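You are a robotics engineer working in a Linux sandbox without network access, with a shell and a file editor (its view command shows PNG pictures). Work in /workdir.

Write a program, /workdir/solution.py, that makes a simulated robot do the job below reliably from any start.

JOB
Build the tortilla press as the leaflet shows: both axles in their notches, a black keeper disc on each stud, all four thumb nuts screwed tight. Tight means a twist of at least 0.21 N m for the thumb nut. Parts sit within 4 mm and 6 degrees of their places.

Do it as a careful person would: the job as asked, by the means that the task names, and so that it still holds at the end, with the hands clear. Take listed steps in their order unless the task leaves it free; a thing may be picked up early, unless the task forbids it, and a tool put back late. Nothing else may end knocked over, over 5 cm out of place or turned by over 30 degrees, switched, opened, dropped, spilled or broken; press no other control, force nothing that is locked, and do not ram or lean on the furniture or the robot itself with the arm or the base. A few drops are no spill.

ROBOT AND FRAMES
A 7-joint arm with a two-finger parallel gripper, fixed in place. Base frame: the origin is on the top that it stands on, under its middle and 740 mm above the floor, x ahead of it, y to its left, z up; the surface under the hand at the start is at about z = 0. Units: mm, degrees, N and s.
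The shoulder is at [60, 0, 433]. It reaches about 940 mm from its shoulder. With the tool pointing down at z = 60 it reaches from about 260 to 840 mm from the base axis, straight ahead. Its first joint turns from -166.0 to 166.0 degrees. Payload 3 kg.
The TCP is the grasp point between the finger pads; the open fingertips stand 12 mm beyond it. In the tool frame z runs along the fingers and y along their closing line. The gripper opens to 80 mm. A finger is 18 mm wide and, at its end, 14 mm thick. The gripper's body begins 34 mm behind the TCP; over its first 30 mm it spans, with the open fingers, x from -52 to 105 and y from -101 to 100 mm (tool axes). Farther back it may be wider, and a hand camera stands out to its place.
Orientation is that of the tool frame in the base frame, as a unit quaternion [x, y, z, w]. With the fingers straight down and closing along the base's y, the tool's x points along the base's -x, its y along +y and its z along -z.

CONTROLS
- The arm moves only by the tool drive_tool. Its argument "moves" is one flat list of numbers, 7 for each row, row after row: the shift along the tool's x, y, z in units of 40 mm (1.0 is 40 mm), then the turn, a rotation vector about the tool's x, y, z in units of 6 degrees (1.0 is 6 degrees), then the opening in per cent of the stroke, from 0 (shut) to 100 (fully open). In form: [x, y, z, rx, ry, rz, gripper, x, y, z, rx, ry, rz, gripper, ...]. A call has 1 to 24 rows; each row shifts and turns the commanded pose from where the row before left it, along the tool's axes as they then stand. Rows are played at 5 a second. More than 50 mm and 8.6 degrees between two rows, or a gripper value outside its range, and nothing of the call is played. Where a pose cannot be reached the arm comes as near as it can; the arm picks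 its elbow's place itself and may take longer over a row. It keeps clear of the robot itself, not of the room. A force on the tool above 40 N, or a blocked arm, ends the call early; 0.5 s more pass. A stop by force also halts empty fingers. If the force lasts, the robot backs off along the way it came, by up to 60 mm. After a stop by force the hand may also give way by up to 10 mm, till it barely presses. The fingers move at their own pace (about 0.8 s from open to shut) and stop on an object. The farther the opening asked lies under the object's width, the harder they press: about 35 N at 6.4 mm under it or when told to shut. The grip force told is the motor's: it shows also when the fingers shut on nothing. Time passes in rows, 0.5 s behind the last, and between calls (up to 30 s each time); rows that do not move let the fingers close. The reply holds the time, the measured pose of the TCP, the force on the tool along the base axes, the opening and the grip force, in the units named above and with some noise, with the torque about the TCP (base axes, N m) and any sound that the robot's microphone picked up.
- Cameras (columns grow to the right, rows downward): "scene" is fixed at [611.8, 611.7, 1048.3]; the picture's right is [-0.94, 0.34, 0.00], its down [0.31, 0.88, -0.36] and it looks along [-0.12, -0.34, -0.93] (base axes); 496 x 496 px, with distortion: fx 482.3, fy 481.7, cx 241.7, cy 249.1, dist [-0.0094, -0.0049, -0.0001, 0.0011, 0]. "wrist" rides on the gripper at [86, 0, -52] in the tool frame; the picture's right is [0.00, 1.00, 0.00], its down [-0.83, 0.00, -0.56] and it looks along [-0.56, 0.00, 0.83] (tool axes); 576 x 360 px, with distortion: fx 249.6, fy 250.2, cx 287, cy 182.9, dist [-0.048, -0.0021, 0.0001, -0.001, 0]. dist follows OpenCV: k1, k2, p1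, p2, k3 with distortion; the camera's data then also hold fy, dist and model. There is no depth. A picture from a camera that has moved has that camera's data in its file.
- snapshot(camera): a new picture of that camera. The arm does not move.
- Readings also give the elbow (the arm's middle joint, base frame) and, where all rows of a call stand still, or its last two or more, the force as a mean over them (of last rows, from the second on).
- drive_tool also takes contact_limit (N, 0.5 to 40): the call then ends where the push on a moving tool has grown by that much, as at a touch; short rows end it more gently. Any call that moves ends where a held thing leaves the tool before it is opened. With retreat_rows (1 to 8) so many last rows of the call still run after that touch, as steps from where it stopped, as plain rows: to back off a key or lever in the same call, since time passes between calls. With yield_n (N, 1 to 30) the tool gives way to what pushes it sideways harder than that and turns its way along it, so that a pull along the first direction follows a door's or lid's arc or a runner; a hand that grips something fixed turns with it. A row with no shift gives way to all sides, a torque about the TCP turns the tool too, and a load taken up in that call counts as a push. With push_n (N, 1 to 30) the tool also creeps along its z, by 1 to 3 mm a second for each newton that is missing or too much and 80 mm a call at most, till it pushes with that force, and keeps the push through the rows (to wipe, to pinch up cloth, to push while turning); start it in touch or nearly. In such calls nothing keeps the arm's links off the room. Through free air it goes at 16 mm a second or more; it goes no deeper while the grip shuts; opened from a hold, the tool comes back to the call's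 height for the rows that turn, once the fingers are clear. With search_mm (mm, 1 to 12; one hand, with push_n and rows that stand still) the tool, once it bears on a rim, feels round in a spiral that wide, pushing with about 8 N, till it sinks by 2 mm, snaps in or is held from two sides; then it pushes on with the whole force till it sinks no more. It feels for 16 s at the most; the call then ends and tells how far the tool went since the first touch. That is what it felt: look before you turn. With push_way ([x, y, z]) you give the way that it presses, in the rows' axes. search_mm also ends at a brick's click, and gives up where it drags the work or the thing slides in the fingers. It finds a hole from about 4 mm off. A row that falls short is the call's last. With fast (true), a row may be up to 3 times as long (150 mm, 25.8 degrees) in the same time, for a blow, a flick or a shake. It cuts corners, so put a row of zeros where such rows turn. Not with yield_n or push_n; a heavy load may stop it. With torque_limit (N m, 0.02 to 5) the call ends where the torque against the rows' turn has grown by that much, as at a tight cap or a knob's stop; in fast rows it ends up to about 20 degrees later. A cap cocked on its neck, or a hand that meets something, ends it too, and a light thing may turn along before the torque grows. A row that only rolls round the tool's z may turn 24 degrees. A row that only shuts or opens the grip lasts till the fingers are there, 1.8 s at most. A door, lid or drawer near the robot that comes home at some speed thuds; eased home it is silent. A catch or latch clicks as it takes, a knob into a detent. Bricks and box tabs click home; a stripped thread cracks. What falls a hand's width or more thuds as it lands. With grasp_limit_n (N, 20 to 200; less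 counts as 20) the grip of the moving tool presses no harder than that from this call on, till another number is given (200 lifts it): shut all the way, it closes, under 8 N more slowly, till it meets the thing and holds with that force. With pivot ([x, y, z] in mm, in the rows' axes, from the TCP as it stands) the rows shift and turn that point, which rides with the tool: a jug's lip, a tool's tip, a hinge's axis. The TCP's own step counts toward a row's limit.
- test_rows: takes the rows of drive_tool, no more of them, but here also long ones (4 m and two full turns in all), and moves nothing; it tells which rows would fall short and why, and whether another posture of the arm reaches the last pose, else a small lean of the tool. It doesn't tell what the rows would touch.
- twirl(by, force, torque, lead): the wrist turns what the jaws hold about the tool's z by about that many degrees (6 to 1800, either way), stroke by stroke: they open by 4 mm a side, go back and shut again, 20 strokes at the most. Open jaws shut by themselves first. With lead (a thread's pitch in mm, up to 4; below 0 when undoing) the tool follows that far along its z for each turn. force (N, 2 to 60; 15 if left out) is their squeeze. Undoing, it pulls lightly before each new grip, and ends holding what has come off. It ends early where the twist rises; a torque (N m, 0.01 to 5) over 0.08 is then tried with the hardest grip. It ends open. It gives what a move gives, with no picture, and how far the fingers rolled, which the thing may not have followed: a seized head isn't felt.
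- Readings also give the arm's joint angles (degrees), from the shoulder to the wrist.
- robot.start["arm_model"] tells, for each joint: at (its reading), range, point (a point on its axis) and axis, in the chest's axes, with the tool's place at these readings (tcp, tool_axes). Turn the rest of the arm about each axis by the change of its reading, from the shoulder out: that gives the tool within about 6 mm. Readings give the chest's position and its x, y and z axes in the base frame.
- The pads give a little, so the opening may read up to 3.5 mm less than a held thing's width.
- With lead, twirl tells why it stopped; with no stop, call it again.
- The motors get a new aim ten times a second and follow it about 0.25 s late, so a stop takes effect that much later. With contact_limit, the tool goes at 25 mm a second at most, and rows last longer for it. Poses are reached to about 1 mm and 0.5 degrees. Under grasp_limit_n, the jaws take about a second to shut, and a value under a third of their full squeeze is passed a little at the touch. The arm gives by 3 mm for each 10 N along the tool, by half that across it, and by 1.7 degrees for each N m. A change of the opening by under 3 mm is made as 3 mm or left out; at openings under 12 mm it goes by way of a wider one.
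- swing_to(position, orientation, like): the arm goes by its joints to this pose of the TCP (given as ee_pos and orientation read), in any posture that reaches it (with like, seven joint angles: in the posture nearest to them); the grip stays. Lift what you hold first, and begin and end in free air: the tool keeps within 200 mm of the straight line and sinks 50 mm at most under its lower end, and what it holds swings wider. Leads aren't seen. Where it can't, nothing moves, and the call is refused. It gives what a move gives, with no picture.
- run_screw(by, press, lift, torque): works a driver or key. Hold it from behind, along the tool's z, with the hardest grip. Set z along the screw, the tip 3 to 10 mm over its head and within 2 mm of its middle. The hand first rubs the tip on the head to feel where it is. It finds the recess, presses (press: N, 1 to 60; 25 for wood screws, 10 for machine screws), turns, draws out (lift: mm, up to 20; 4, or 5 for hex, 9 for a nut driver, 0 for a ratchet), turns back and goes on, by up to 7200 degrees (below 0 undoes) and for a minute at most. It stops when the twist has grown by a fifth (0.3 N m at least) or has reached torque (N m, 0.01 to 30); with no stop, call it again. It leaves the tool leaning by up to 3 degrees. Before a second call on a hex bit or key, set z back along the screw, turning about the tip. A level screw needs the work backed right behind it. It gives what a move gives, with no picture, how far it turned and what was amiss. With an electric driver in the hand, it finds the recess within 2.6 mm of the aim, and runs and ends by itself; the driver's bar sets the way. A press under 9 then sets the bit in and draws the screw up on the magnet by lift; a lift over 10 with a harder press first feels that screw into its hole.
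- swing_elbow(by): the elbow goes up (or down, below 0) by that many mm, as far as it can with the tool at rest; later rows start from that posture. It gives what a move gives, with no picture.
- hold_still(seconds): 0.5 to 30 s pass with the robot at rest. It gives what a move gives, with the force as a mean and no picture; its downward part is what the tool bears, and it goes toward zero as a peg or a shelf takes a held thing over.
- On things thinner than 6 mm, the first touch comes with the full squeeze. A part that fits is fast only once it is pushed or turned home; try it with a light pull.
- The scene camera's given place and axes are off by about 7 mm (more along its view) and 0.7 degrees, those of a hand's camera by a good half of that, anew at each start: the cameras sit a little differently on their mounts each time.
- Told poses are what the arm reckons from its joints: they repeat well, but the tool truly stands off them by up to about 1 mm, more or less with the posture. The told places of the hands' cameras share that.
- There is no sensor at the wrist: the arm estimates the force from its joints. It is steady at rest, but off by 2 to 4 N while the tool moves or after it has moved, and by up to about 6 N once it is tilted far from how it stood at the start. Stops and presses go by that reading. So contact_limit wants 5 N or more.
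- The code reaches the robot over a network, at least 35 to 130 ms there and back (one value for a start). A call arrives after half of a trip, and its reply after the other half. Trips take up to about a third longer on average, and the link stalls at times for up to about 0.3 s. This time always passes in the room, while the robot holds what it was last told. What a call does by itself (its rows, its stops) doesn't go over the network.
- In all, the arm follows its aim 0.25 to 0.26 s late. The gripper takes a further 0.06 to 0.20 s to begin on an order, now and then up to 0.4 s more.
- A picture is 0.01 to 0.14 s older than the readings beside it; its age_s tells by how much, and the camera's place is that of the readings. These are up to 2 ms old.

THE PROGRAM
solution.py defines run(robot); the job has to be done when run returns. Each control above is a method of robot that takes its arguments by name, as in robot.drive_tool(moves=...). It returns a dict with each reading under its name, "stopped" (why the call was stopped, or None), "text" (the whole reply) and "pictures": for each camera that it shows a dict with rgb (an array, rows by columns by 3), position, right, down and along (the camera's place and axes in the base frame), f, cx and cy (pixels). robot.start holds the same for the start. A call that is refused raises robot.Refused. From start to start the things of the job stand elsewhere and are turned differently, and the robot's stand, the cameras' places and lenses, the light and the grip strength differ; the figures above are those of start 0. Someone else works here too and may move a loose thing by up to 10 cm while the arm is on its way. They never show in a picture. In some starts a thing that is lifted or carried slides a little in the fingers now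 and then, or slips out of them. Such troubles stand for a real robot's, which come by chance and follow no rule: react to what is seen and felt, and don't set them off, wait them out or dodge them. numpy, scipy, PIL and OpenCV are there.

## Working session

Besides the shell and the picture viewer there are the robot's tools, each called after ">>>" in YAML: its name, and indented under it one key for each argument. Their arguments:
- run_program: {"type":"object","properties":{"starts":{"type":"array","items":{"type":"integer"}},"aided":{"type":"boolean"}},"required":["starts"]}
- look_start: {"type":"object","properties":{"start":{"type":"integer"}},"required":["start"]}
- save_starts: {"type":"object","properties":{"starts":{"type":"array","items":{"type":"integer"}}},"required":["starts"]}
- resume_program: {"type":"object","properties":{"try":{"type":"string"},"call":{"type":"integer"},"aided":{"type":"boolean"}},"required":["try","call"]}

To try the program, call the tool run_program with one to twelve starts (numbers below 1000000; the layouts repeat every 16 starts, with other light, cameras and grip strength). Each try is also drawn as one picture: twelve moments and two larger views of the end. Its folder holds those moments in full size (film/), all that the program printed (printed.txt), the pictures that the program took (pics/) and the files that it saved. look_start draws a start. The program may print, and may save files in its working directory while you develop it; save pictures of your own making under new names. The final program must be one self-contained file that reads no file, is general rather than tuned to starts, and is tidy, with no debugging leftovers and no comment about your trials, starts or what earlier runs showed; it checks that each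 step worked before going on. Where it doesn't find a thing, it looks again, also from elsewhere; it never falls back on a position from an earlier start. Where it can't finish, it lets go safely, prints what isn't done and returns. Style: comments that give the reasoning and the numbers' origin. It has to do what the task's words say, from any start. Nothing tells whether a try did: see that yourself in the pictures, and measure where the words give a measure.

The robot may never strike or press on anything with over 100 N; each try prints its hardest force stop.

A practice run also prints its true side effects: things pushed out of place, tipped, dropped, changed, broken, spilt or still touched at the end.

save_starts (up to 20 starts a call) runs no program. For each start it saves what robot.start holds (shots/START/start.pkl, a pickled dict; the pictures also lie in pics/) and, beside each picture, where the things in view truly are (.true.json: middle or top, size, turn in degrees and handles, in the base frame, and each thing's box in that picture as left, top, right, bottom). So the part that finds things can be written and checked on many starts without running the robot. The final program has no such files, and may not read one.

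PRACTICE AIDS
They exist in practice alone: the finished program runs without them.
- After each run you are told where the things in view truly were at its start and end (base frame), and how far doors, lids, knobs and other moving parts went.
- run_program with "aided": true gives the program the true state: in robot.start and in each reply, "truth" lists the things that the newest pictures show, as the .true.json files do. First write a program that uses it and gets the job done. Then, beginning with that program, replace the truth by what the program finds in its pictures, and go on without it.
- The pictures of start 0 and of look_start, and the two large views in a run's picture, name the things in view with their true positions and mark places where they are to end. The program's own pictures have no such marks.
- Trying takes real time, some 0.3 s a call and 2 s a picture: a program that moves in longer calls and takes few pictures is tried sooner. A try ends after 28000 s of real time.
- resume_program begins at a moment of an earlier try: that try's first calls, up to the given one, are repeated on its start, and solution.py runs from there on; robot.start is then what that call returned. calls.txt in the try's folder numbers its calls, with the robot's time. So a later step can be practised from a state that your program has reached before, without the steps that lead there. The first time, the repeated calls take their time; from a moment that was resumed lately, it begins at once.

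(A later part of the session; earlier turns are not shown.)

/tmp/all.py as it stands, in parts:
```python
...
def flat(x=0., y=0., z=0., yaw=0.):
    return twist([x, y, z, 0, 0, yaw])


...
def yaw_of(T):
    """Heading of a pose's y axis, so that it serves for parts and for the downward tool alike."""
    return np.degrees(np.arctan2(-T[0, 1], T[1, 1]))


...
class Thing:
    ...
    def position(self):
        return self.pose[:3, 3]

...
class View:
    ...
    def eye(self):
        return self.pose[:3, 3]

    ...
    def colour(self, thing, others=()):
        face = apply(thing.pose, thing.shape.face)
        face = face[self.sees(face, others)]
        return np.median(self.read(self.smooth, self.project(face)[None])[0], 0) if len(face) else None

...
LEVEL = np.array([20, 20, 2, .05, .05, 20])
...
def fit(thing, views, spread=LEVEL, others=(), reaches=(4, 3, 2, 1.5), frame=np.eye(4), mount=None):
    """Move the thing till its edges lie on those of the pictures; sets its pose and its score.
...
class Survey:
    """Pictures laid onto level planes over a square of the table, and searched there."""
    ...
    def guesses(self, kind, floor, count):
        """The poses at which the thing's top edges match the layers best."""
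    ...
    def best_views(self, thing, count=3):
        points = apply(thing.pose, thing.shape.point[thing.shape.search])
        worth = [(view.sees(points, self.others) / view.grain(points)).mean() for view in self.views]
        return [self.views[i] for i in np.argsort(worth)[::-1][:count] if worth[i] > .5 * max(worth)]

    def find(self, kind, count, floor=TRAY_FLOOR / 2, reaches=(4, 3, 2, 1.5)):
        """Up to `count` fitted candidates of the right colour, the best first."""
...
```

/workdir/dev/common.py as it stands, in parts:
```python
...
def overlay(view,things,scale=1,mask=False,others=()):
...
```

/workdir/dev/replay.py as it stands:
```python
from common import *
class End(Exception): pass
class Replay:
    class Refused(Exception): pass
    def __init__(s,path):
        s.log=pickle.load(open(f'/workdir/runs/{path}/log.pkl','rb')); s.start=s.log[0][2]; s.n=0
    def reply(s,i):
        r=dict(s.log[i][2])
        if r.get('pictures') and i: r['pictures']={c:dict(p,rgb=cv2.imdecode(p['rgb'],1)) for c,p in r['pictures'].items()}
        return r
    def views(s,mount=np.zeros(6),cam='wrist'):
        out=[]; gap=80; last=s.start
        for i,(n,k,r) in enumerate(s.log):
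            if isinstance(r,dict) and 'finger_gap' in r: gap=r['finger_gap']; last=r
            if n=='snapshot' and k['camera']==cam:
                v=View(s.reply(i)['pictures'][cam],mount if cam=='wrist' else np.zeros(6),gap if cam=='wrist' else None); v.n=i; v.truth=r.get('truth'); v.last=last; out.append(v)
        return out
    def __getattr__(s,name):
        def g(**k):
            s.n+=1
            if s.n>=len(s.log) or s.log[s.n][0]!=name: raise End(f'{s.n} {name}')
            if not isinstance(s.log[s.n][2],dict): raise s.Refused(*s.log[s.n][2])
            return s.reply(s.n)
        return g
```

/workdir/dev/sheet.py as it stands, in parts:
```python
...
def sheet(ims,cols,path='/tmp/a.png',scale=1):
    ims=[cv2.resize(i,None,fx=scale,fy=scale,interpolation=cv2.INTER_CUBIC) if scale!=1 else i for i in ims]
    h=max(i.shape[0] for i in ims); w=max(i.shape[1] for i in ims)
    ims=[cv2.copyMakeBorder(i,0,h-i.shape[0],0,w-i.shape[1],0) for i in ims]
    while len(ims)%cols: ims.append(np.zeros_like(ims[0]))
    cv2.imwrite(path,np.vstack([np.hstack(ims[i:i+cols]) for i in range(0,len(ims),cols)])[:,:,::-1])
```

>>> run_program:
  starts: [2,3,4,7,8,9,10,11,12,13,14,15]

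```text
start 2: the program ran to its end; ended at 93 s after 35 calls; force stops 0; side effects: none; picture: runs/018_start2/film.png
truly, at the start (base frame, mm): press base middle [529.0, 271.0, 59.0], turned -177.0 degrees; hinge yoke middle [854.0, 155.0, 17.0], turned -93.0 degrees; top plate middle [863.0, 315.0, 26.0], turned 177.0 degrees; lever post middle [510.0, 123.0, 32.0], turned 90.0 degrees; lever post middle [4.0, 354.0, 32.0], turned -166.0 degrees; press lever middle [120.0, 278.0, 15.0], turned -90.0 degrees; keeper disc middle [339.0, 293.0, 9.0], turned 63.0 degrees; keeper disc middle [250.0, 246.0, 9.0], turned 180.0 degrees; keeper disc middle [340.0, 364.0, 9.0], turned -53.0 degrees; keeper disc middle [250.0, 318.0, 9.0], turned 180.0 degrees; thumb nut middle [338.0, 463.0, 8.0], turned -31.0 degrees; thumb nut middle [454.0, 425.0, 8.0], turned 53.0 degrees; thumb nut middle [377.0, 98.0, 8.0], turned -168.0 degrees; thumb nut middle [180.0, 281.0, 12.0], turned 180.0 degrees; tortilla press leaflet middle [493.0, -49.0, 133.0], turned 175.0 degrees; small parts tray middle [220.0, 276.0, 5.0], turned -180.0 degrees
truly, at the end (base frame, mm): press base middle [529.0, 271.0, 59.0], turned -177.0 degrees; hinge yoke middle [854.0, 155.0, 17.0], turned -93.0 degrees; top plate middle [863.0, 315.0, 26.0], turned 177.0 degrees; lever post middle [510.0, 123.0, 32.0], turned 90.0 degrees; lever post middle [4.0, 354.0, 32.0], turned -166.0 degrees; press lever middle [120.0, 278.0, 15.0], turned -90.0 degrees; keeper disc middle [339.0, 293.0, 9.0], turned 63.0 degrees; keeper disc middle [250.0, 246.0, 9.0], turned 180.0 degrees; keeper disc middle [340.0, 364.0, 9.0], turned -53.0 degrees; keeper disc middle [250.0,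 318.0, 9.0], turned 180.0 degrees; thumb nut middle [338.0, 463.0, 8.0], turned -31.0 degrees; thumb nut middle [454.0, 425.0, 8.0], turned 53.0 degrees; thumb nut middle [377.0, 98.0, 8.0], turned -168.0 degrees; thumb nut middle [180.0, 281.0, 12.0], turned 180.0 degrees; small parts tray middle [220.0, 276.0, 5.0], turned -180.0 degrees; tortilla press leaflet middle [493.0, -49.0, 133.0], turned 175.0 degrees
  untangled [45.0, -37.0, -0.0, 161.0, -0.0, 55.0, -105.0]
  searched [861.0, 269.0, -0.0] {'nut': 1}
  searched [220.0, 275.0, 0.0] {}
[35] mount [-1.6, 0.5, -5.9, 0.1, 0.0, 0.1] missing {} trays 2 leaflet 0.95

start 3: the program ran to its end; ended at 88 s after 40 calls; force stops 0; side effects: none; picture: runs/018_start3/film.png
truly, at the start (base frame, mm): press base middle [536.0, 328.0, 59.0], turned 180.0 degrees; hinge yoke middle [836.0, 209.0, 17.0], turned -89.0 degrees; top plate middle [834.0, 369.0, 26.0], turned -179.0 degrees; lever post middle [579.0, 191.0, 32.0], turned 146.0 degrees; lever post middle [235.0, 241.0, 36.0], turned -83.0 degrees; press lever middle [118.0, 325.0, 15.0], turned -90.0 degrees; keeper disc middle [296.0, 506.0, 5.0], turned -154.0 degrees; keeper disc middle [248.0, 294.0, 9.0], turned -180.0 degrees; keeper disc middle [342.0, 439.0, 9.0], turned -4.0 degrees; keeper disc middle [248.0, 366.0, 9.0], turned -180.0 degrees; thumb nut middle [405.0, 485.0, 8.0], turned 7.0 degrees; thumb nut middle [500.0, 486.0, 8.0], turned -76.0 degrees; thumb nut middle [151.0, 493.0, 9.0], turned 120.0 degrees; thumb nut middle [178.0, 328.0, 12.0], turned -180.0 degrees; small parts tray middle [218.0, 323.0, 5.0], turned -180.0 degrees
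truly, at the end (base frame, mm): press base middle [536.0, 328.0, 59.0], turned 180.0 degrees; hinge yoke middle [836.0, 209.0, 17.0], turned -89.0 degrees; top plate middle [834.0, 369.0, 26.0], turned -179.0 degrees; lever post middle [579.0, 191.0, 32.0], turned 146.0 degrees; lever post middle [235.0, 241.0, 36.0], turned -83.0 degrees; press lever middle [118.0, 325.0, 15.0], turned -90.0 degrees; keeper disc middle [296.0, 506.0, 5.0], turned -154.0 degrees; keeper disc middle [248.0, 294.0, 9.0], turned -180.0 degrees; keeper disc middle [342.0, 439.0, 9.0], turned -4.0 degrees; keeper disc middle [248.0, 366.0, 9.0], turned -180.0 degrees; thumb nut middle [405.0, 485.0, 8.0], turned 7.0 degrees; thumb nut middle [500.0, 486.0, 8.0], turned -76.0 degrees; thumb nut middle [151.0, 493.0, 9.0], turned 120.0 degrees; thumb nut middle [178.0, 328.0, 12.0], turned -180.0 degrees; large parts tray middle [834.0, 324.0, 5.0], turned -179.0 degrees; tortilla press leaflet middle [472.0, 21.0, 133.0], turned -173.0 degrees
  untangled [45.0, 8.0, 0.0, 116.0, -0.0, 56.0, 100.0]
  untangled [24.0, 9.0, 2.0, 114.0, 17.0, 60.0, -108.0]
  untangled [62.0, -42.0, 1.0, 165.0, 1.0, 58.0, -0.0]
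[40] mount [-0.2, 2.3, 5.1, -0.1, -0.1, -0.2] missing {} trays 2 leaflet 0.92

start 4: the program ran to its end; ended at 103 s after 38 calls; force stops 0; side effects: none; picture: runs/018_start4/film.png
truly, at the start (base frame, mm): press base middle [485.0, 335.0, 59.0], turned -179.0 degrees; hinge yoke middle [790.0, 211.0, 17.0], turned -90.0 degrees; top plate middle [790.0, 371.0, 26.0], turned 180.0 degrees; lever post middle [277.0, 105.0, 32.0], turned -44.0 degrees; lever post middle [246.0, 204.0, 36.0], turned 128.0 degrees; press lever middle [70.0, 328.0, 15.0], turned -90.0 degrees; keeper disc middle [276.0, 326.0, 9.0], turned -149.0 degrees; keeper disc middle [192.0, 304.0, 9.0], turned 127.0 degrees; keeper disc middle [427.0, 180.0, 5.0], turned 82.0 degrees; keeper disc middle [200.0, 368.0, 9.0], turned 180.0 degrees; thumb nut middle [341.0, 270.0, 8.0], turned 2.0 degrees; thumb nut middle [192.0, 473.0, 12.0], turned -160.0 degrees; thumb nut middle [246.0, 512.0, 8.0], turned -85.0 degrees; thumb nut middle [130.0, 331.0, 12.0], turned 180.0 degrees; small parts tray middle [170.0, 326.0, 5.0], turned -180.0 degrees
truly, at the end (base frame, mm): press base middle [485.0, 335.0, 59.0], turned -179.0 degrees; hinge yoke middle [790.0, 211.0, 17.0], turned -90.0 degrees; top plate middle [790.0, 371.0, 26.0], turned 180.0 degrees; lever post middle [277.0, 105.0, 32.0], turned -44.0 degrees; lever post middle [246.0, 204.0, 36.0], turned 128.0 degrees; press lever middle [70.0, 328.0, 15.0], turned -90.0 degrees; keeper disc middle [276.0, 326.0, 9.0], turned -149.0 degrees; keeper disc middle [192.0, 304.0, 9.0], turned 127.0 degrees; keeper disc middle [427.0, 180.0, 5.0], turned 82.0 degrees; keeper disc middle [200.0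, 368.0, 9.0], turned 180.0 degrees; thumb nut middle [341.0, 270.0, 8.0], turned 2.0 degrees; thumb nut middle [192.0, 473.0, 12.0], turned -160.0 degrees; thumb nut middle [246.0, 512.0, 8.0], turned -85.0 degrees; thumb nut middle [130.0, 331.0, 12.0], turned 180.0 degrees; small parts tray middle [170.0, 326.0, 5.0], turned -180.0 degrees
  untangled [37.0, -14.0, 0.0, 142.0, -0.0, 52.0, 0.0]
  untangled [57.0, -31.0, 0.0, 157.0, 0.0, 54.0, -103.0]
  searched [789.0, 325.0, 0.0] {'nut': 1}
  searched [170.0, 325.0, 0.0] {}
[38] mount [4.0, 1.3, -8.6, -0.3, -0.1, -0.3] missing {} trays 2 leaflet 0.95

start 7: the program ran to its end; ended at 96 s after 36 calls; force stops 0; side effects: none; picture: runs/018_start7/film.png
truly, at the start (base frame, mm): press base middle [376.0, -430.0, 59.0], turned 90.0 degrees; hinge yoke middle [272.0, -729.0, 17.0], turned 174.0 degrees; top plate middle [428.0, -747.0, 26.0], turned 169.0 degrees; lever post middle [242.0, -215.0, 36.0], turned -114.0 degrees; lever post middle [334.0, -248.0, 36.0], turned -73.0 degrees; press lever middle [367.0, -24.0, 15.0], turned -179.0 degrees; keeper disc middle [562.0, -260.0, 5.0], turned 6.0 degrees; keeper disc middle [336.0, -154.0, 9.0], turned 91.0 degrees; keeper disc middle [531.0, -387.0, 5.0], turned 45.0 degrees; keeper disc middle [408.0, -154.0, 9.0], turned 91.0 degrees; thumb nut middle [239.0, -409.0, 8.0], turned 146.0 degrees; thumb nut middle [551.0, -482.0, 8.0], turned 81.0 degrees; thumb nut middle [549.0, -120.0, 8.0], turned -155.0 degrees; thumb nut middle [371.0, -84.0, 12.0], turned 91.0 degrees; small parts tray middle [366.0, -124.0, 5.0], turned 91.0 degrees
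truly, at the end (base frame, mm): press base middle [376.0, -430.0, 59.0], turned 90.0 degrees; hinge yoke middle [272.0, -729.0, 17.0], turned 174.0 degrees; top plate middle [428.0, -747.0, 26.0], turned 169.0 degrees; lever post middle [242.0, -215.0, 36.0], turned -114.0 degrees; lever post middle [334.0, -248.0, 36.0], turned -73.0 degrees; press lever middle [367.0, -24.0, 15.0], turned -179.0 degrees; keeper disc middle [562.0, -260.0, 5.0], turned 6.0 degrees; keeper disc middle [336.0, -154.0, 9.0], turned 91.0 degrees; keeper disc middle [531.0, -387.0, 5.0], turned 45.0 degrees; keeper disc middle [408.0, -154.0, 9.0], turned 91.0 degrees; thumb nut middle [239.0, -409.0, 8.0], turned 146.0 degrees; thumb nut middle [551.0, -482.0, 8.0], turned 81.0 degrees; thumb nut middle [549.0, -120.0, 8.0], turned -155.0 degrees; thumb nut middle [371.0, -84.0, 12.0], turned 91.0 degrees; small parts tray middle [366.0, -124.0, 5.0], turned 91.0 degrees; tortilla press leaflet middle [90.0, -389.0, 133.0], turned 90.0 degrees
  untangled [-53.0, -15.0, -1.0, 143.0, -1.0, 52.0, 1.0]
  untangled [-35.0, -35.0, -2.0, 160.0, -1.0, 55.0, -103.0]
  searched [363.0, -125.0, 0.0] {}
[36] mount [-2.2, 3.1, -4.1, 0.2, 0.1, -0.1] missing {} trays 2 leaflet 0.91

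start 8: the program ran to its end; ended at 98 s after 38 calls; force stops 0; side effects: none; picture: runs/018_start8/film.png
truly, at the start (base frame, mm): press base middle [519.0, 334.0, 59.0], turned 86.0 degrees; hinge yoke middle [780.0, 190.0, 17.0], turned 96.0 degrees; top plate middle [802.0, 365.0, 26.0], turned 180.0 degrees; lever post middle [375.0, 425.0, 32.0], turned 40.0 degrees; lever post middle [222.0, 220.0, 36.0], turned -26.0 degrees; press lever middle [70.0, 328.0, 15.0], turned -90.0 degrees; keeper disc middle [365.0, 315.0, 5.0], turned 122.0 degrees; keeper disc middle [200.0, 296.0, 9.0], turned -180.0 degrees; keeper disc middle [281.0, 324.0, 9.0], turned -150.0 degrees; keeper disc middle [200.0, 368.0, 9.0], turned -180.0 degrees; thumb nut middle [-42.0, 406.0, 8.0], turned 153.0 degrees; thumb nut middle [400.0, 515.0, 8.0], turned 109.0 degrees; thumb nut middle [179.0, 507.0, 8.0], turned 52.0 degrees; thumb nut middle [130.0, 331.0, 12.0], turned -180.0 degrees; tortilla press leaflet middle [454.0, 14.0, 133.0], turned -178.0 degrees; small parts tray middle [170.0, 326.0, 5.0], turned -180.0 degrees
truly, at the end (base frame, mm): press base middle [519.0, 334.0, 59.0], turned 86.0 degrees; hinge yoke middle [780.0, 190.0, 17.0], turned 96.0 degrees; top plate middle [802.0, 365.0, 26.0], turned 180.0 degrees; lever post middle [375.0, 425.0, 32.0], turned 40.0 degrees; lever post middle [222.0, 220.0, 36.0], turned -26.0 degrees; press lever middle [70.0, 328.0, 15.0], turned -90.0 degrees; keeper disc middle [365.0, 315.0, 5.0], turned 122.0 degrees; keeper disc middle [200.0, 296.0, 9.0], turned -180.0 degrees; keeper disc middle [281.0, 324.0, 9.0], turned -150.0 degrees; keeper disc middle [200.0, 368.0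, 9.0], turned -180.0 degrees; thumb nut middle [-42.0, 406.0, 8.0], turned 153.0 degrees; thumb nut middle [400.0, 515.0, 8.0], turned 109.0 degrees; thumb nut middle [179.0, 507.0, 8.0], turned 52.0 degrees; thumb nut middle [130.0, 331.0, 12.0], turned -180.0 degrees; tortilla press leaflet middle [454.0, 14.0, 133.0], turned -178.0 degrees; large parts tray middle [802.0, 320.0, 5.0], turned 180.0 degrees
  untangled [57.0, -32.0, 0.0, 158.0, 0.0, 54.0, -104.0]
  searched [802.0, 320.0, 0.0] {'nut': 2}
  searched [170.0, 325.0, -0.0] {'nut': 1}
  searched [519.0, 334.0, 0.0] {}
[38] mount [-0.9, 1.8, -4.2, 0.3, 0.4, -0.3] missing {} trays 2 leaflet 0.95

start 9: the program ran to its end; ended at 85 s after 39 calls; force stops 0; side effects: none; picture: runs/018_start9/film.png
truly, at the start (base frame, mm): press base middle [519.0, 273.0, 59.0], turned -179.0 degrees; hinge yoke middle [887.0, 168.0, 17.0], turned 64.0 degrees; top plate middle [834.0, 313.0, 26.0], turned 176.0 degrees; lever post middle [553.0, 442.0, 32.0], turned 96.0 degrees; lever post middle [25.0, 403.0, 32.0], turned 136.0 degrees; press lever middle [120.0, 278.0, 15.0], turned -90.0 degrees; keeper disc middle [297.0, 175.0, 9.0], turned -30.0 degrees; keeper disc middle [250.0, 246.0, 9.0], turned 180.0 degrees; keeper disc middle [343.0, 307.0, 9.0], turned -33.0 degrees; keeper disc middle [250.0, 318.0, 9.0], turned 180.0 degrees; thumb nut middle [315.0, 419.0, 12.0], turned 126.0 degrees; thumb nut middle [437.0, 407.0, 8.0], turned -52.0 degrees; thumb nut middle [245.0, 463.0, 8.0], turned 135.0 degrees; thumb nut middle [197.0, 297.0, 12.0], turned 173.0 degrees; small parts tray middle [220.0, 276.0, 5.0], turned -180.0 degrees
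truly, at the end (base frame, mm): press base middle [519.0, 273.0, 59.0], turned -179.0 degrees; hinge yoke middle [887.0, 168.0, 17.0], turned 64.0 degrees; top plate middle [834.0, 313.0, 26.0], turned 176.0 degrees; lever post middle [553.0, 442.0, 32.0], turned 96.0 degrees; lever post middle [25.0, 403.0, 32.0], turned 136.0 degrees; press lever middle [120.0, 278.0, 15.0], turned -90.0 degrees; keeper disc middle [297.0, 175.0, 9.0], turned -30.0 degrees; keeper disc middle [250.0, 246.0, 9.0], turned 180.0 degrees; keeper disc middle [343.0, 307.0, 9.0], turned -33.0 degrees; keeper disc middle [250.0, 318.0, 9.0], turned 180.0 degrees; thumb nut middle [315.0, 419.0, 12.0], turned 126.0 degrees; thumb nut middle [437.0, 407.0, 8.0], turned -52.0 degrees; thumb nut middle [245.0, 463.0, 8.0], turned 135.0 degrees; thumb nut middle [197.0, 297.0, 12.0], turned 173.0 degrees; large parts tray middle [832.0, 268.0, 5.0], turned 177.0 degrees; tortilla press leaflet middle [501.0, -38.0, 133.0], turned -177.0 degrees
  untangled [49.0, 3.0, -8.0, 123.0, 1.0, 54.0, 100.0]
  untangled [-11.0, -43.0, -0.0, 165.0, -1.0, 58.0, 0.0]
[39] mount [4.3, -0.6, -1.4, -0.3, 0.0, -0.1] missing {} trays 2 leaflet 0.95

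start 10: the program ran to its end; ended at 98 s after 37 calls; force stops 0; side effects: none; picture: runs/018_start10/film.png
truly, at the start (base frame, mm): press base middle [537.0, 394.0, 59.0], turned 176.0 degrees; hinge yoke middle [854.0, 252.0, 17.0], turned -91.0 degrees; top plate middle [801.0, 386.0, 26.0], turned 88.0 degrees; lever post middle [334.0, 437.0, 36.0], turned -92.0 degrees; lever post middle [280.0, 162.0, 32.0], turned 87.0 degrees; press lever middle [120.0, 378.0, 15.0], turned -90.0 degrees; keeper disc middle [228.0, 513.0, 9.0], turned 81.0 degrees; keeper disc middle [271.0, 343.0, 9.0], turned 86.0 degrees; keeper disc middle [557.0, 247.0, 5.0], turned -47.0 degrees; keeper disc middle [250.0, 418.0, 9.0], turned 180.0 degrees; thumb nut middle [465.0, 244.0, 8.0], turned 147.0 degrees; thumb nut middle [277.0, 570.0, 8.0], turned -83.0 degrees; thumb nut middle [459.0, 533.0, 8.0], turned 151.0 degrees; thumb nut middle [195.0, 409.0, 12.0], turned -175.0 degrees; small parts tray middle [220.0, 376.0, 5.0], turned -180.0 degrees
truly, at the end (base frame, mm): press base middle [537.0, 394.0, 59.0], turned 176.0 degrees; hinge yoke middle [854.0, 252.0, 17.0], turned -91.0 degrees; top plate middle [801.0, 386.0, 26.0], turned 88.0 degrees; lever post middle [334.0, 437.0, 36.0], turned -92.0 degrees; lever post middle [280.0, 162.0, 32.0], turned 87.0 degrees; press lever middle [120.0, 378.0, 15.0], turned -90.0 degrees; keeper disc middle [228.0, 513.0, 9.0], turned 81.0 degrees; keeper disc middle [271.0, 343.0, 9.0], turned 86.0 degrees; keeper disc middle [557.0, 247.0, 5.0], turned -47.0 degrees; keeper disc middle [250.0, 418.0, 9.0], turned 180.0 degrees; thumb nut middle [465.0, 244.0, 8.0], turned 147.0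 degrees; thumb nut middle [277.0, 570.0, 8.0], turned -83.0 degrees; thumb nut middle [459.0, 533.0, 8.0], turned 151.0 degrees; thumb nut middle [195.0, 409.0, 12.0], turned -175.0 degrees; tortilla press leaflet middle [537.0, 78.0, 133.0], turned -180.0 degrees; small parts tray middle [220.0, 376.0, 5.0], turned -180.0 degrees
  untangled [55.0, -20.0, 1.0, 148.0, 1.0, 51.0, -102.0]
  searched [857.0, 366.0, -0.0] {'nut': 2}
  searched [221.0, 371.0, -0.0] {'nut': 1}
  searched [537.0, 394.0, -0.0] {}
[37] mount [-0.1, 0.4, 0.4, 0.0, 0.0, 0.4] missing {} trays 2 leaflet None

start 11: the program ran to its end; ended at 100 s after 38 calls; force stops 0; side effects: none; picture: runs/018_start11/film.png
truly, at the start (base frame, mm): press base middle [480.0, 376.0, 59.0], turned 180.0 degrees; hinge yoke middle [768.0, 257.0, 17.0], turned -91.0 degrees; top plate middle [801.0, 426.0, 26.0], turned -174.0 degrees; lever post middle [368.0, 530.0, 32.0], turned -78.0 degrees; lever post middle [282.0, 289.0, 36.0], turned 35.0 degrees; press lever middle [70.0, 378.0, 15.0], turned -90.0 degrees; keeper disc middle [407.0, 241.0, 5.0], turned -126.0 degrees; keeper disc middle [196.0, 330.0, 9.0], turned -60.0 degrees; keeper disc middle [68.0, 561.0, 5.0], turned -177.0 degrees; keeper disc middle [219.0, 420.0, 9.0], turned 107.0 degrees; thumb nut middle [526.0, 503.0, 8.0], turned 133.0 degrees; thumb nut middle [432.0, 532.0, 8.0], turned 61.0 degrees; thumb nut middle [282.0, 230.0, 12.0], turned -173.0 degrees; thumb nut middle [138.0, 406.0, 12.0], turned 153.0 degrees; tortilla press leaflet middle [501.0, 88.0, 133.0], turned 179.0 degrees
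truly, at the end (base frame, mm): press base middle [480.0, 376.0, 59.0], turned 180.0 degrees; hinge yoke middle [768.0, 257.0, 17.0], turned -91.0 degrees; top plate middle [801.0, 426.0, 26.0], turned -174.0 degrees; lever post middle [368.0, 530.0, 32.0], turned -78.0 degrees; lever post middle [282.0, 289.0, 36.0], turned 35.0 degrees; press lever middle [70.0, 378.0, 15.0], turned -90.0 degrees; keeper disc middle [407.0, 241.0, 5.0], turned -126.0 degrees; keeper disc middle [196.0, 330.0, 9.0], turned -60.0 degrees; keeper disc middle [68.0, 561.0, 5.0], turned -177.0 degrees; keeper disc middle [219.0, 420.0, 9.0], turned 107.0 degrees; thumb nut middle [526.0, 503.0, 8.0], turned 133.0 degrees; thumb nut middle [432.0, 532.0, 8.0], turned 61.0 degrees; thumb nut middle [282.0, 230.0, 12.0], turned -173.0 degrees; thumb nut middle [138.0, 406.0, 12.0], turned 153.0 degrees; small parts tray middle [170.0, 376.0, 5.0], turned -180.0 degrees; tortilla press leaflet middle [501.0, 88.0, 133.0], turned 179.0 degrees
  untangled [29.0, 8.0, 2.0, 117.0, 17.0, 60.0, -109.0]
  untangled [72.0, -41.0, 1.0, 164.0, 2.0, 57.0, -1.0]
  searched [807.0, 382.0, 0.0] {'nut': 1}
  searched [172.0, 374.0, 0.0] {}
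[38] mount [-0.3, 1.6, -4.3, -0.8, 0.2, 0.3] missing {} trays 2 leaflet 0.94

start 12: the program ran to its end; ended at 108 s after 42 calls; force stops 0; side effects: none; picture: runs/018_start12/film.png
truly, at the start (base frame, mm): press base middle [493.0, 332.0, 59.0], turned -179.0 degrees; hinge yoke middle [517.0, 186.0, 13.0], turned -103.0 degrees; top plate middle [825.0, 357.0, 26.0], turned 93.0 degrees; lever post middle [272.0, 217.0, 36.0], turned 38.0 degrees; lever post middle [-36.0, 274.0, 32.0], turned -95.0 degrees; press lever middle [70.0, 328.0, 15.0], turned -90.0 degrees; keeper disc middle [386.0, 185.0, 5.0], turned 27.0 degrees; keeper disc middle [200.0, 296.0, 9.0], turned 180.0 degrees; keeper disc middle [549.0, 472.0, 5.0], turned 70.0 degrees; keeper disc middle [212.0, 373.0, 9.0], turned -103.0 degrees; thumb nut middle [99.0, 520.0, 8.0], turned -91.0 degrees; thumb nut middle [436.0, 464.0, 8.0], turned 49.0 degrees; thumb nut middle [282.0, 409.0, 12.0], turned -6.0 degrees; thumb nut middle [130.0, 331.0, 12.0], turned 180.0 degrees; small parts tray middle [170.0, 326.0, 5.0], turned -180.0 degrees; tortilla press leaflet middle [436.0, 28.0, 133.0], turned -180.0 degrees
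truly, at the end (base frame, mm): press base middle [493.0, 332.0, 59.0], turned -179.0 degrees; hinge yoke middle [517.0, 186.0, 13.0], turned -103.0 degrees; top plate middle [825.0, 357.0, 26.0], turned 93.0 degrees; lever post middle [272.0, 217.0, 36.0], turned 38.0 degrees; lever post middle [-36.0, 274.0, 32.0], turned -95.0 degrees; press lever middle [70.0, 328.0, 15.0], turned -90.0 degrees; keeper disc middle [386.0, 185.0, 5.0], turned 27.0 degrees; keeper disc middle [200.0, 296.0, 9.0], turned 180.0 degrees; keeper disc middle [549.0, 472.0, 5.0], turned 70.0 degrees; keeper disc middle [212.0, 373.0, 9.0], turned -103.0 degrees; thumb nut middle [99.0, 520.0, 8.0], turned -91.0 degrees; thumb nut middle [436.0, 464.0, 8.0], turned 49.0 degrees; thumb nut middle [282.0, 409.0, 12.0], turned -6.0 degrees; thumb nut middle [130.0, 331.0, 12.0], turned 180.0 degrees; small parts tray middle [170.0, 326.0, 5.0], turned -180.0 degrees; tortilla press leaflet middle [436.0, 28.0, 133.0], turned -180.0 degrees
  untangled [0.0, -44.0, 0.0, 165.0, -0.0, 59.0, 0.0]
  searched [801.0, 322.0, -0.0] {'nut': 2}
  searched [171.0, 327.0, -0.0] {}
[42] mount [-1.5, 3.0, 4.4, 0.3, 0.7, -0.4] missing {} trays 2 leaflet 0.94

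start 13: the program ran to its end; ended at 95 s after 38 calls; force stops 0; side effects: none; picture: runs/018_start13/film.png
truly, at the start (base frame, mm): press base middle [431.0, 337.0, 59.0], turned -175.0 degrees; hinge yoke middle [792.0, 226.0, 17.0], turned -108.0 degrees; top plate middle [785.0, 362.0, 26.0], turned -178.0 degrees; lever post middle [234.0, 359.0, 36.0], turned -95.0 degrees; lever post middle [219.0, 438.0, 36.0], turned 119.0 degrees; press lever middle [19.0, 318.0, 15.0], turned -90.0 degrees; keeper disc middle [235.0, 237.0, 9.0], turned -37.0 degrees; keeper disc middle [150.0, 286.0, 9.0], turned -180.0 degrees; keeper disc middle [410.0, 481.0, 5.0], turned -124.0 degrees; keeper disc middle [149.0, 358.0, 9.0], turned -180.0 degrees; thumb nut middle [326.0, 493.0, 8.0], turned -33.0 degrees; thumb nut middle [420.0, 196.0, 8.0], turned 76.0 degrees; thumb nut middle [116.0, 455.0, 12.0], turned 168.0 degrees; thumb nut middle [79.0, 321.0, 12.0], turned -180.0 degrees; small parts tray middle [119.0, 316.0, 5.0], turned -180.0 degrees
truly, at the end (base frame, mm): press base middle [431.0, 337.0, 59.0], turned -175.0 degrees; hinge yoke middle [792.0, 226.0, 17.0], turned -108.0 degrees; top plate middle [785.0, 362.0, 26.0], turned -178.0 degrees; lever post middle [234.0, 359.0, 36.0], turned -95.0 degrees; lever post middle [219.0, 438.0, 36.0], turned 119.0 degrees; press lever middle [19.0, 318.0, 15.0], turned -90.0 degrees; keeper disc middle [235.0, 237.0, 9.0], turned -37.0 degrees; keeper disc middle [150.0, 286.0, 9.0], turned -180.0 degrees; keeper disc middle [410.0, 481.0, 5.0], turned -124.0 degrees; keeper disc middle [149.0, 358.0, 9.0], turned -180.0 degrees; thumb nut middle [326.0, 493.0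, 8.0], turned -33.0 degrees; thumb nut middle [420.0, 196.0, 8.0], turned 76.0 degrees; thumb nut middle [116.0, 455.0, 12.0], turned 168.0 degrees; thumb nut middle [79.0, 321.0, 12.0], turned -180.0 degrees; small parts tray middle [119.0, 316.0, 5.0], turned -180.0 degrees
  untangled [81.0, -44.0, -1.0, 166.0, -1.0, 58.0, 2.0]
  untangled [24.0, 31.0, -0.0, 82.0, 0.0, 67.0, 0.0]
  searched [781.0, 316.0, 0.0] {'nut': 1}
  searched [120.0, 316.0, -0.0] {}
[38] mount [3.1, 3.3, -3.1, 0.4, 0.5, 0.3] missing {} trays 2 leaflet 0.94

start 14: the program ran to its end; ended at 93 s after 35 calls; force stops 0; side effects: none; picture: runs/018_start14/film.png
truly, at the start (base frame, mm): press base middle [627.0, -187.0, 59.0], turned -135.0 degrees; hinge yoke middle [717.0, -500.0, 17.0], turned -133.0 degrees; top plate middle [826.0, -382.0, 26.0], turned 137.0 degrees; lever post middle [306.0, -107.0, 36.0], turned 28.0 degrees; lever post middle [270.0, -34.0, 36.0], turned -135.0 degrees; press lever middle [274.0, 112.0, 15.0], turned -135.0 degrees; keeper disc middle [589.0, -5.0, 5.0], turned 168.0 degrees; keeper disc middle [344.0, -2.0, 9.0], turned 135.0 degrees; keeper disc middle [435.0, -147.0, 5.0], turned 89.0 degrees; keeper disc middle [409.0, 22.0, 9.0], turned -177.0 degrees; thumb nut middle [388.0, -202.0, 8.0], turned 19.0 degrees; thumb nut middle [486.0, 40.0, 12.0], turned -54.0 degrees; thumb nut middle [508.0, 150.0, 8.0], turned -120.0 degrees; thumb nut middle [319.0, 72.0, 12.0], turned 135.0 degrees; small parts tray middle [344.0, 40.0, 5.0], turned 135.0 degrees; tortilla press leaflet middle [365.0, -434.0, 133.0], turned 132.0 degrees
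truly, at the end (base frame, mm): press base middle [627.0, -187.0, 59.0], turned -135.0 degrees; hinge yoke middle [717.0, -500.0, 17.0], turned -133.0 degrees; top plate middle [826.0, -382.0, 26.0], turned 137.0 degrees; lever post middle [306.0, -107.0, 36.0], turned 28.0 degrees; lever post middle [270.0, -34.0, 36.0], turned -135.0 degrees; press lever middle [274.0, 112.0, 15.0], turned -135.0 degrees; keeper disc middle [589.0, -5.0, 5.0], turned 168.0 degrees; keeper disc middle [344.0, -2.0, 9.0], turned 135.0 degrees; keeper disc middle [435.0, -147.0, 5.0], turned 89.0 degrees; keeper disc middle [409.0, 22.0, 9.0], turned -177.0 degrees; thumb nut middle [388.0, -202.0, 8.0], turned 19.0 degrees; thumb nut middle [486.0, 40.0, 12.0], turned -54.0 degrees; thumb nut middle [508.0, 150.0, 8.0], turned -120.0 degrees; thumb nut middle [319.0, 72.0, 12.0], turned 135.0 degrees; small parts tray middle [344.0, 40.0, 5.0], turned 135.0 degrees
  untangled [-8.0, -44.0, -1.0, 166.0, -0.0, 58.0, -107.0]
  searched [795.0, -415.0, -0.0] {'nut': 1}
  searched [344.0, 39.0, -0.0] {}
[35] mount [-1.4, 1.5, -2.0, -0.2, 0.3, -0.3] missing {} trays 2 leaflet 0.95

start 15: the program ran to its end; ended at 93 s after 37 calls; force stops 0; side effects: none; picture: runs/018_start15/film.png
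truly, at the start (base frame, mm): press base middle [542.0, 289.0, 59.0], turned 180.0 degrees; hinge yoke middle [867.0, 169.0, 17.0], turned -87.0 degrees; top plate middle [824.0, 321.0, 26.0], turned -84.0 degrees; lever post middle [588.0, 146.0, 32.0], turned 9.0 degrees; lever post middle [457.0, 123.0, 32.0], turned -84.0 degrees; press lever middle [120.0, 278.0, 15.0], turned -90.0 degrees; keeper disc middle [247.0, 398.0, 9.0], turned 180.0 degrees; keeper disc middle [250.0, 246.0, 9.0], turned 180.0 degrees; keeper disc middle [640.0, 441.0, 5.0], turned 64.0 degrees; keeper disc middle [250.0, 318.0, 9.0], turned 180.0 degrees; thumb nut middle [468.0, 435.0, 8.0], turned 130.0 degrees; thumb nut middle [190.0, 459.0, 8.0], turned -19.0 degrees; thumb nut middle [357.0, 381.0, 12.0], turned -109.0 degrees; thumb nut middle [180.0, 281.0, 12.0], turned 180.0 degrees; small parts tray middle [220.0, 276.0, 5.0], turned -180.0 degrees
truly, at the end (base frame, mm): press base middle [542.0, 289.0, 59.0], turned 180.0 degrees; hinge yoke middle [867.0, 169.0, 17.0], turned -87.0 degrees; top plate middle [824.0, 321.0, 26.0], turned -84.0 degrees; lever post middle [588.0, 146.0, 32.0], turned 9.0 degrees; lever post middle [457.0, 123.0, 32.0], turned -84.0 degrees; press lever middle [120.0, 278.0, 15.0], turned -90.0 degrees; keeper disc middle [247.0, 398.0, 9.0], turned 180.0 degrees; keeper disc middle [250.0, 246.0, 9.0], turned 180.0 degrees; keeper disc middle [640.0, 441.0, 5.0], turned 64.0 degrees; keeper disc middle [250.0, 318.0, 9.0], turned 180.0 degrees; thumb nut middle [468.0, 435.0, 8.0], turned 130.0 degrees; thumb nut middle [190.0, 459.0, 8.0], turned -19.0 degrees; thumb nut middle [357.0, 381.0, 12.0], turned -109.0 degrees; thumb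 nut middle [180.0, 281.0, 12.0], turned 180.0 degrees; small parts tray middle [220.0, 276.0, 5.0], turned -180.0 degrees; tortilla press leaflet middle [522.0, -21.0, 133.0], turned -178.0 degrees
  untangled [22.0, 6.0, -2.0, 118.0, 0.0, 55.0, -100.0]
  untangled [45.0, -36.0, -0.0, 161.0, 0.0, 55.0, -104.0]
  searched [862.0, 282.0, 0.0] {'nut': 1}
  searched [220.0, 274.0, 0.0] {}
[37] mount [1.3, -1.9, 6.2, -0.5, 0.0, -0.4] missing {} trays 2 leaflet None
```

```bash
cd /workdir/dev; ls ../runs/018_start10; cat > s21.py <<'E'
from replay import *
ims=[]
for run,lf in (('018_start10',(537,78,-180)),('018_start15',(522,-21,-178))):
    st=pickle.load(open(f'/workdir/runs/{run}/states.pkl','rb'))[0]; st=st[max(st)]
    R=Replay(run); V=R.views(np.array(st['mount']))[:4]
    base=Thing('base',np.array(st['base'][1])); c=base.position
    t=Thing('leaflet',flat(lf[0],lf[1],0,lf[2])); 
    S=Survey(V,c[:2]-600,c[:2]+600,[Thing('stand',np.eye(4)),base])
    print(run,[ (g[:2,3].round().tolist(),round(yaw_of(g))) for g in S.guesses('leaflet',0.,8)])
    print([(x.position.round().tolist(),round(yaw_of(x.pose)),round(x.score,2)) for x in S.find('leaflet',8,0.,(8,5,3,2,1.5))])
    bv=S.best_views(t); fit(t,bv,LEVEL,S.others,(8,5,3,2,1.5)); print(t.position,yaw_of(t.pose),t.score,[V.index(v) for v in bv],[v.colour(t) for v in bv])
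    ims+=[overlay(v,[t]) for v in V]
sheet(ims,2)
E
python s21.py
```

```text
calls.txt
film
film.png
log.pkl
pics
printed.txt
solution.py
states.pkl
018_start10 [([532.0, 489.0], 180), ([622.0, 489.0], 180), ([452.0, 489.0], 180), ([627.0, 409.0], 180), ([742.0, 489.0], 180), ([792.0, 299.0], 0), ([912.0, 489.0], 180), ([362.0, 489.0], 180)]
[([363.0, 488.0, -0.0], -180, 0.44), ([453.0, 489.0, -0.0], -180, 0.43), ([623.0, 490.0, -3.0], -180, 0.42), ([531.0, 489.0, -0.0], -180, 0.42), ([920.0, 491.0, -3.0], -180, 0.41), ([741.0, 491.0, -4.0], -180, 0.39), ([792.0, 301.0, 2.0], 0, 0.33), ([622.0, 409.0, 2.0], -180, 0.25)]
[539.3  78.4   4.8] -179.71209074934617 0.9492537313432836 [2, 3, 0] [array([187.3, 161.2, 145.4], dtype=float32), array([198.8, 169.5, 153.2], dtype=float32), array([234.4, 207.9, 191.7], dtype=float32)]
018_start15 [([218.0, 389.0], 180), ([348.0, 389.0], 180), ([468.0, 389.0], 180), ([158.0, 579.0], 0), ([548.0, 389.0], 180), ([238.0, 579.0], 0), ([138.0, 389.0], 180), ([473.0, 579.0], 0)]
[([472.0, 581.0, -1.0], 0, 0.55), ([217.0, 388.0, -0.0], -180, 0.49), ([167.0, 580.0, -1.0], 0, 0.48), ([129.0, 388.0, -1.0], -180, 0.44), ([235.0, 580.0, -1.0], 0, 0.44), ([351.0, 388.0, -1.0], -180, 0.39), ([465.0, 389.0, -1.0], -180, 0.39), ([549.0, 389.0, 2.0], 179, 0.22)]
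[524.  -21.1   4.2] -178.30162343923396 0.904320987654321 [2, 3, 1] [array([184. , 164.2, 151.7], dtype=float32), array([179.6, 158.3, 143.7], dtype=float32), array([201. , 181.1, 166.7], dtype=float32)]
```

View /tmp/a.png

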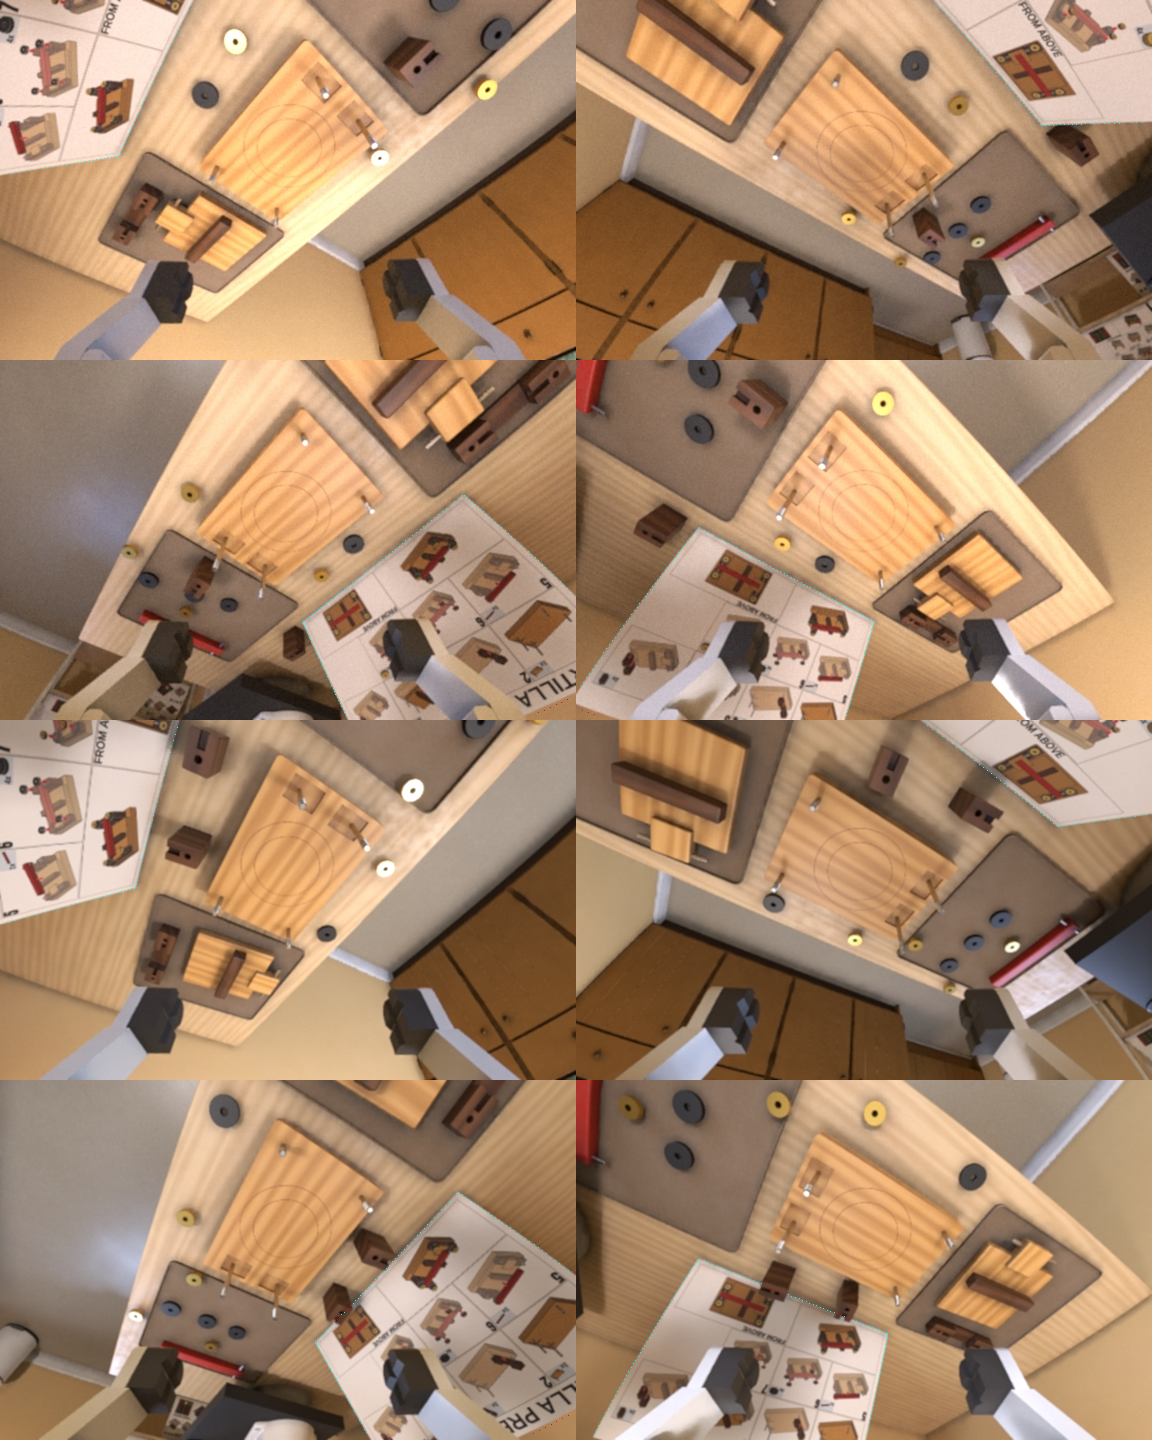

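```bash
cd /workdir/dev; cat > s22.py <<'E'
from replay import *
for run in sorted(glob.glob('/workdir/runs/018_*')+glob.glob('/workdir/runs/017_start[156]')):
    run=run.split('/')[-1]
    st=pickle.load(open(f'/workdir/runs/{run}/states.pkl','rb'))[0]; st=st[max(st)]
    R=Replay(run); V=R.views(np.array(st['mount']))[:4]
    base=Thing('base',np.array(st['base'][1])); c=base.position
    S=Survey(V,c[:2]-600,c[:2]+600,[Thing('stand',np.eye(4)),base]); t0=time.time(); out=[]
    for k,g in enumerate(S.guesses('leaflet',0.,60)):
        t=Thing('leaflet',g); fit(t,S.best_views(t),LEVEL,S.others,(8,5,3,2,1.5)); out.append((round(t.score,2),k,t.position.round().tolist()))
    print(run,sorted(out)[::-1][:3],'%.1f'%(time.time()-t0))
E
python s22.py
```

```text
017_start1 [(0.96, 2, [559.0, 57.0, 4.0]), (0.66, 47, [865.0, -209.0, -0.0]), (0.64, 40, [716.0, 35.0, 4.0])] 3.1
017_start5 [(0.96, 4, [540.0, -46.0, 4.0]), (0.67, 31, [47.0, 388.0, -0.0]), (0.66, 45, [38.0, 119.0, 4.0])] 3.1
017_start6 [(0.96, 7, [494.0, 5.0, 4.0]), (0.6, 36, [708.0, 631.0, -4.0]), (0.59, 59, [1015.0, -206.0, 0.0])] 3.1
018_start10 [(0.95, 11, [539.0, 78.0, 5.0]), (0.56, 42, [140.0, 113.0, -1.0]), (0.54, 19, [717.0, 683.0, -3.0])] 2.8
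018_start11 [(0.94, 1, [501.0, 89.0, 5.0]), (0.53, 38, [331.0, 681.0, -0.0]), (0.49, 49, [571.0, 681.0, -1.0])] 2.4
018_start12 [(0.95, 0, [438.0, 29.0, 4.0]), (0.69, 48, [566.0, 854.0, 0.0]), (0.63, 47, [-65.0, 802.0, 0.0])] 2.3
018_start13 [(0.94, 0, [447.0, 7.0, 5.0]), (0.65, 11, [603.0, -15.0, 4.0]), (0.64, 2, [553.0, -8.0, 4.0])] 2.3
018_start14 [(0.95, 0, [365.0, -434.0, 4.0]), (0.79, 37, [65.0, 365.0, 0.0]), (0.79, 31, [135.0, 193.0, 1.0])] 2.3
018_start15 [(0.91, 11, [524.0, -21.0, 4.0]), (0.67, 36, [60.0, 388.0, -0.0]), (0.64, 15, [38.0, 166.0, 4.0])] 2.3
018_start2 [(0.94, 0, [492.0, -50.0, 5.0]), (0.65, 59, [36.0, 121.0, 5.0]), (0.61, 57, [-39.0, 389.0, 0.0])] 2.3
018_start3 [(0.93, 0, [472.0, 23.0, 4.0]), (0.63, 51, [617.0, 841.0, 0.0]), (0.62, 33, [51.0, 440.0, -0.0])] 2.3
018_start4 [(0.94, 1, [529.0, 33.0, 4.0]), (0.6, 43, [709.0, 321.0, 0.0]), (0.56, 41, [741.0, 631.0, -3.0])] 2.3
018_start7 [(0.91, 0, [91.0, -389.0, 4.0]), (0.53, 52, [490.0, 94.0, -0.0]), (0.5, 53, [682.0, -897.0, -2.0])] 2.4
018_start8 [(0.95, 4, [455.0, 13.0, 5.0]), (0.57, 48, [-14.0, 437.0, -1.0]), (0.55, 34, [869.0, 633.0, -3.0])] 2.4
018_start9 [(0.94, 3, [501.0, -37.0, 4.0]), (0.56, 54, [36.0, 219.0, 2.0]), (0.56, 46, [-35.0, 391.0, 0.0])] 2.4
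```

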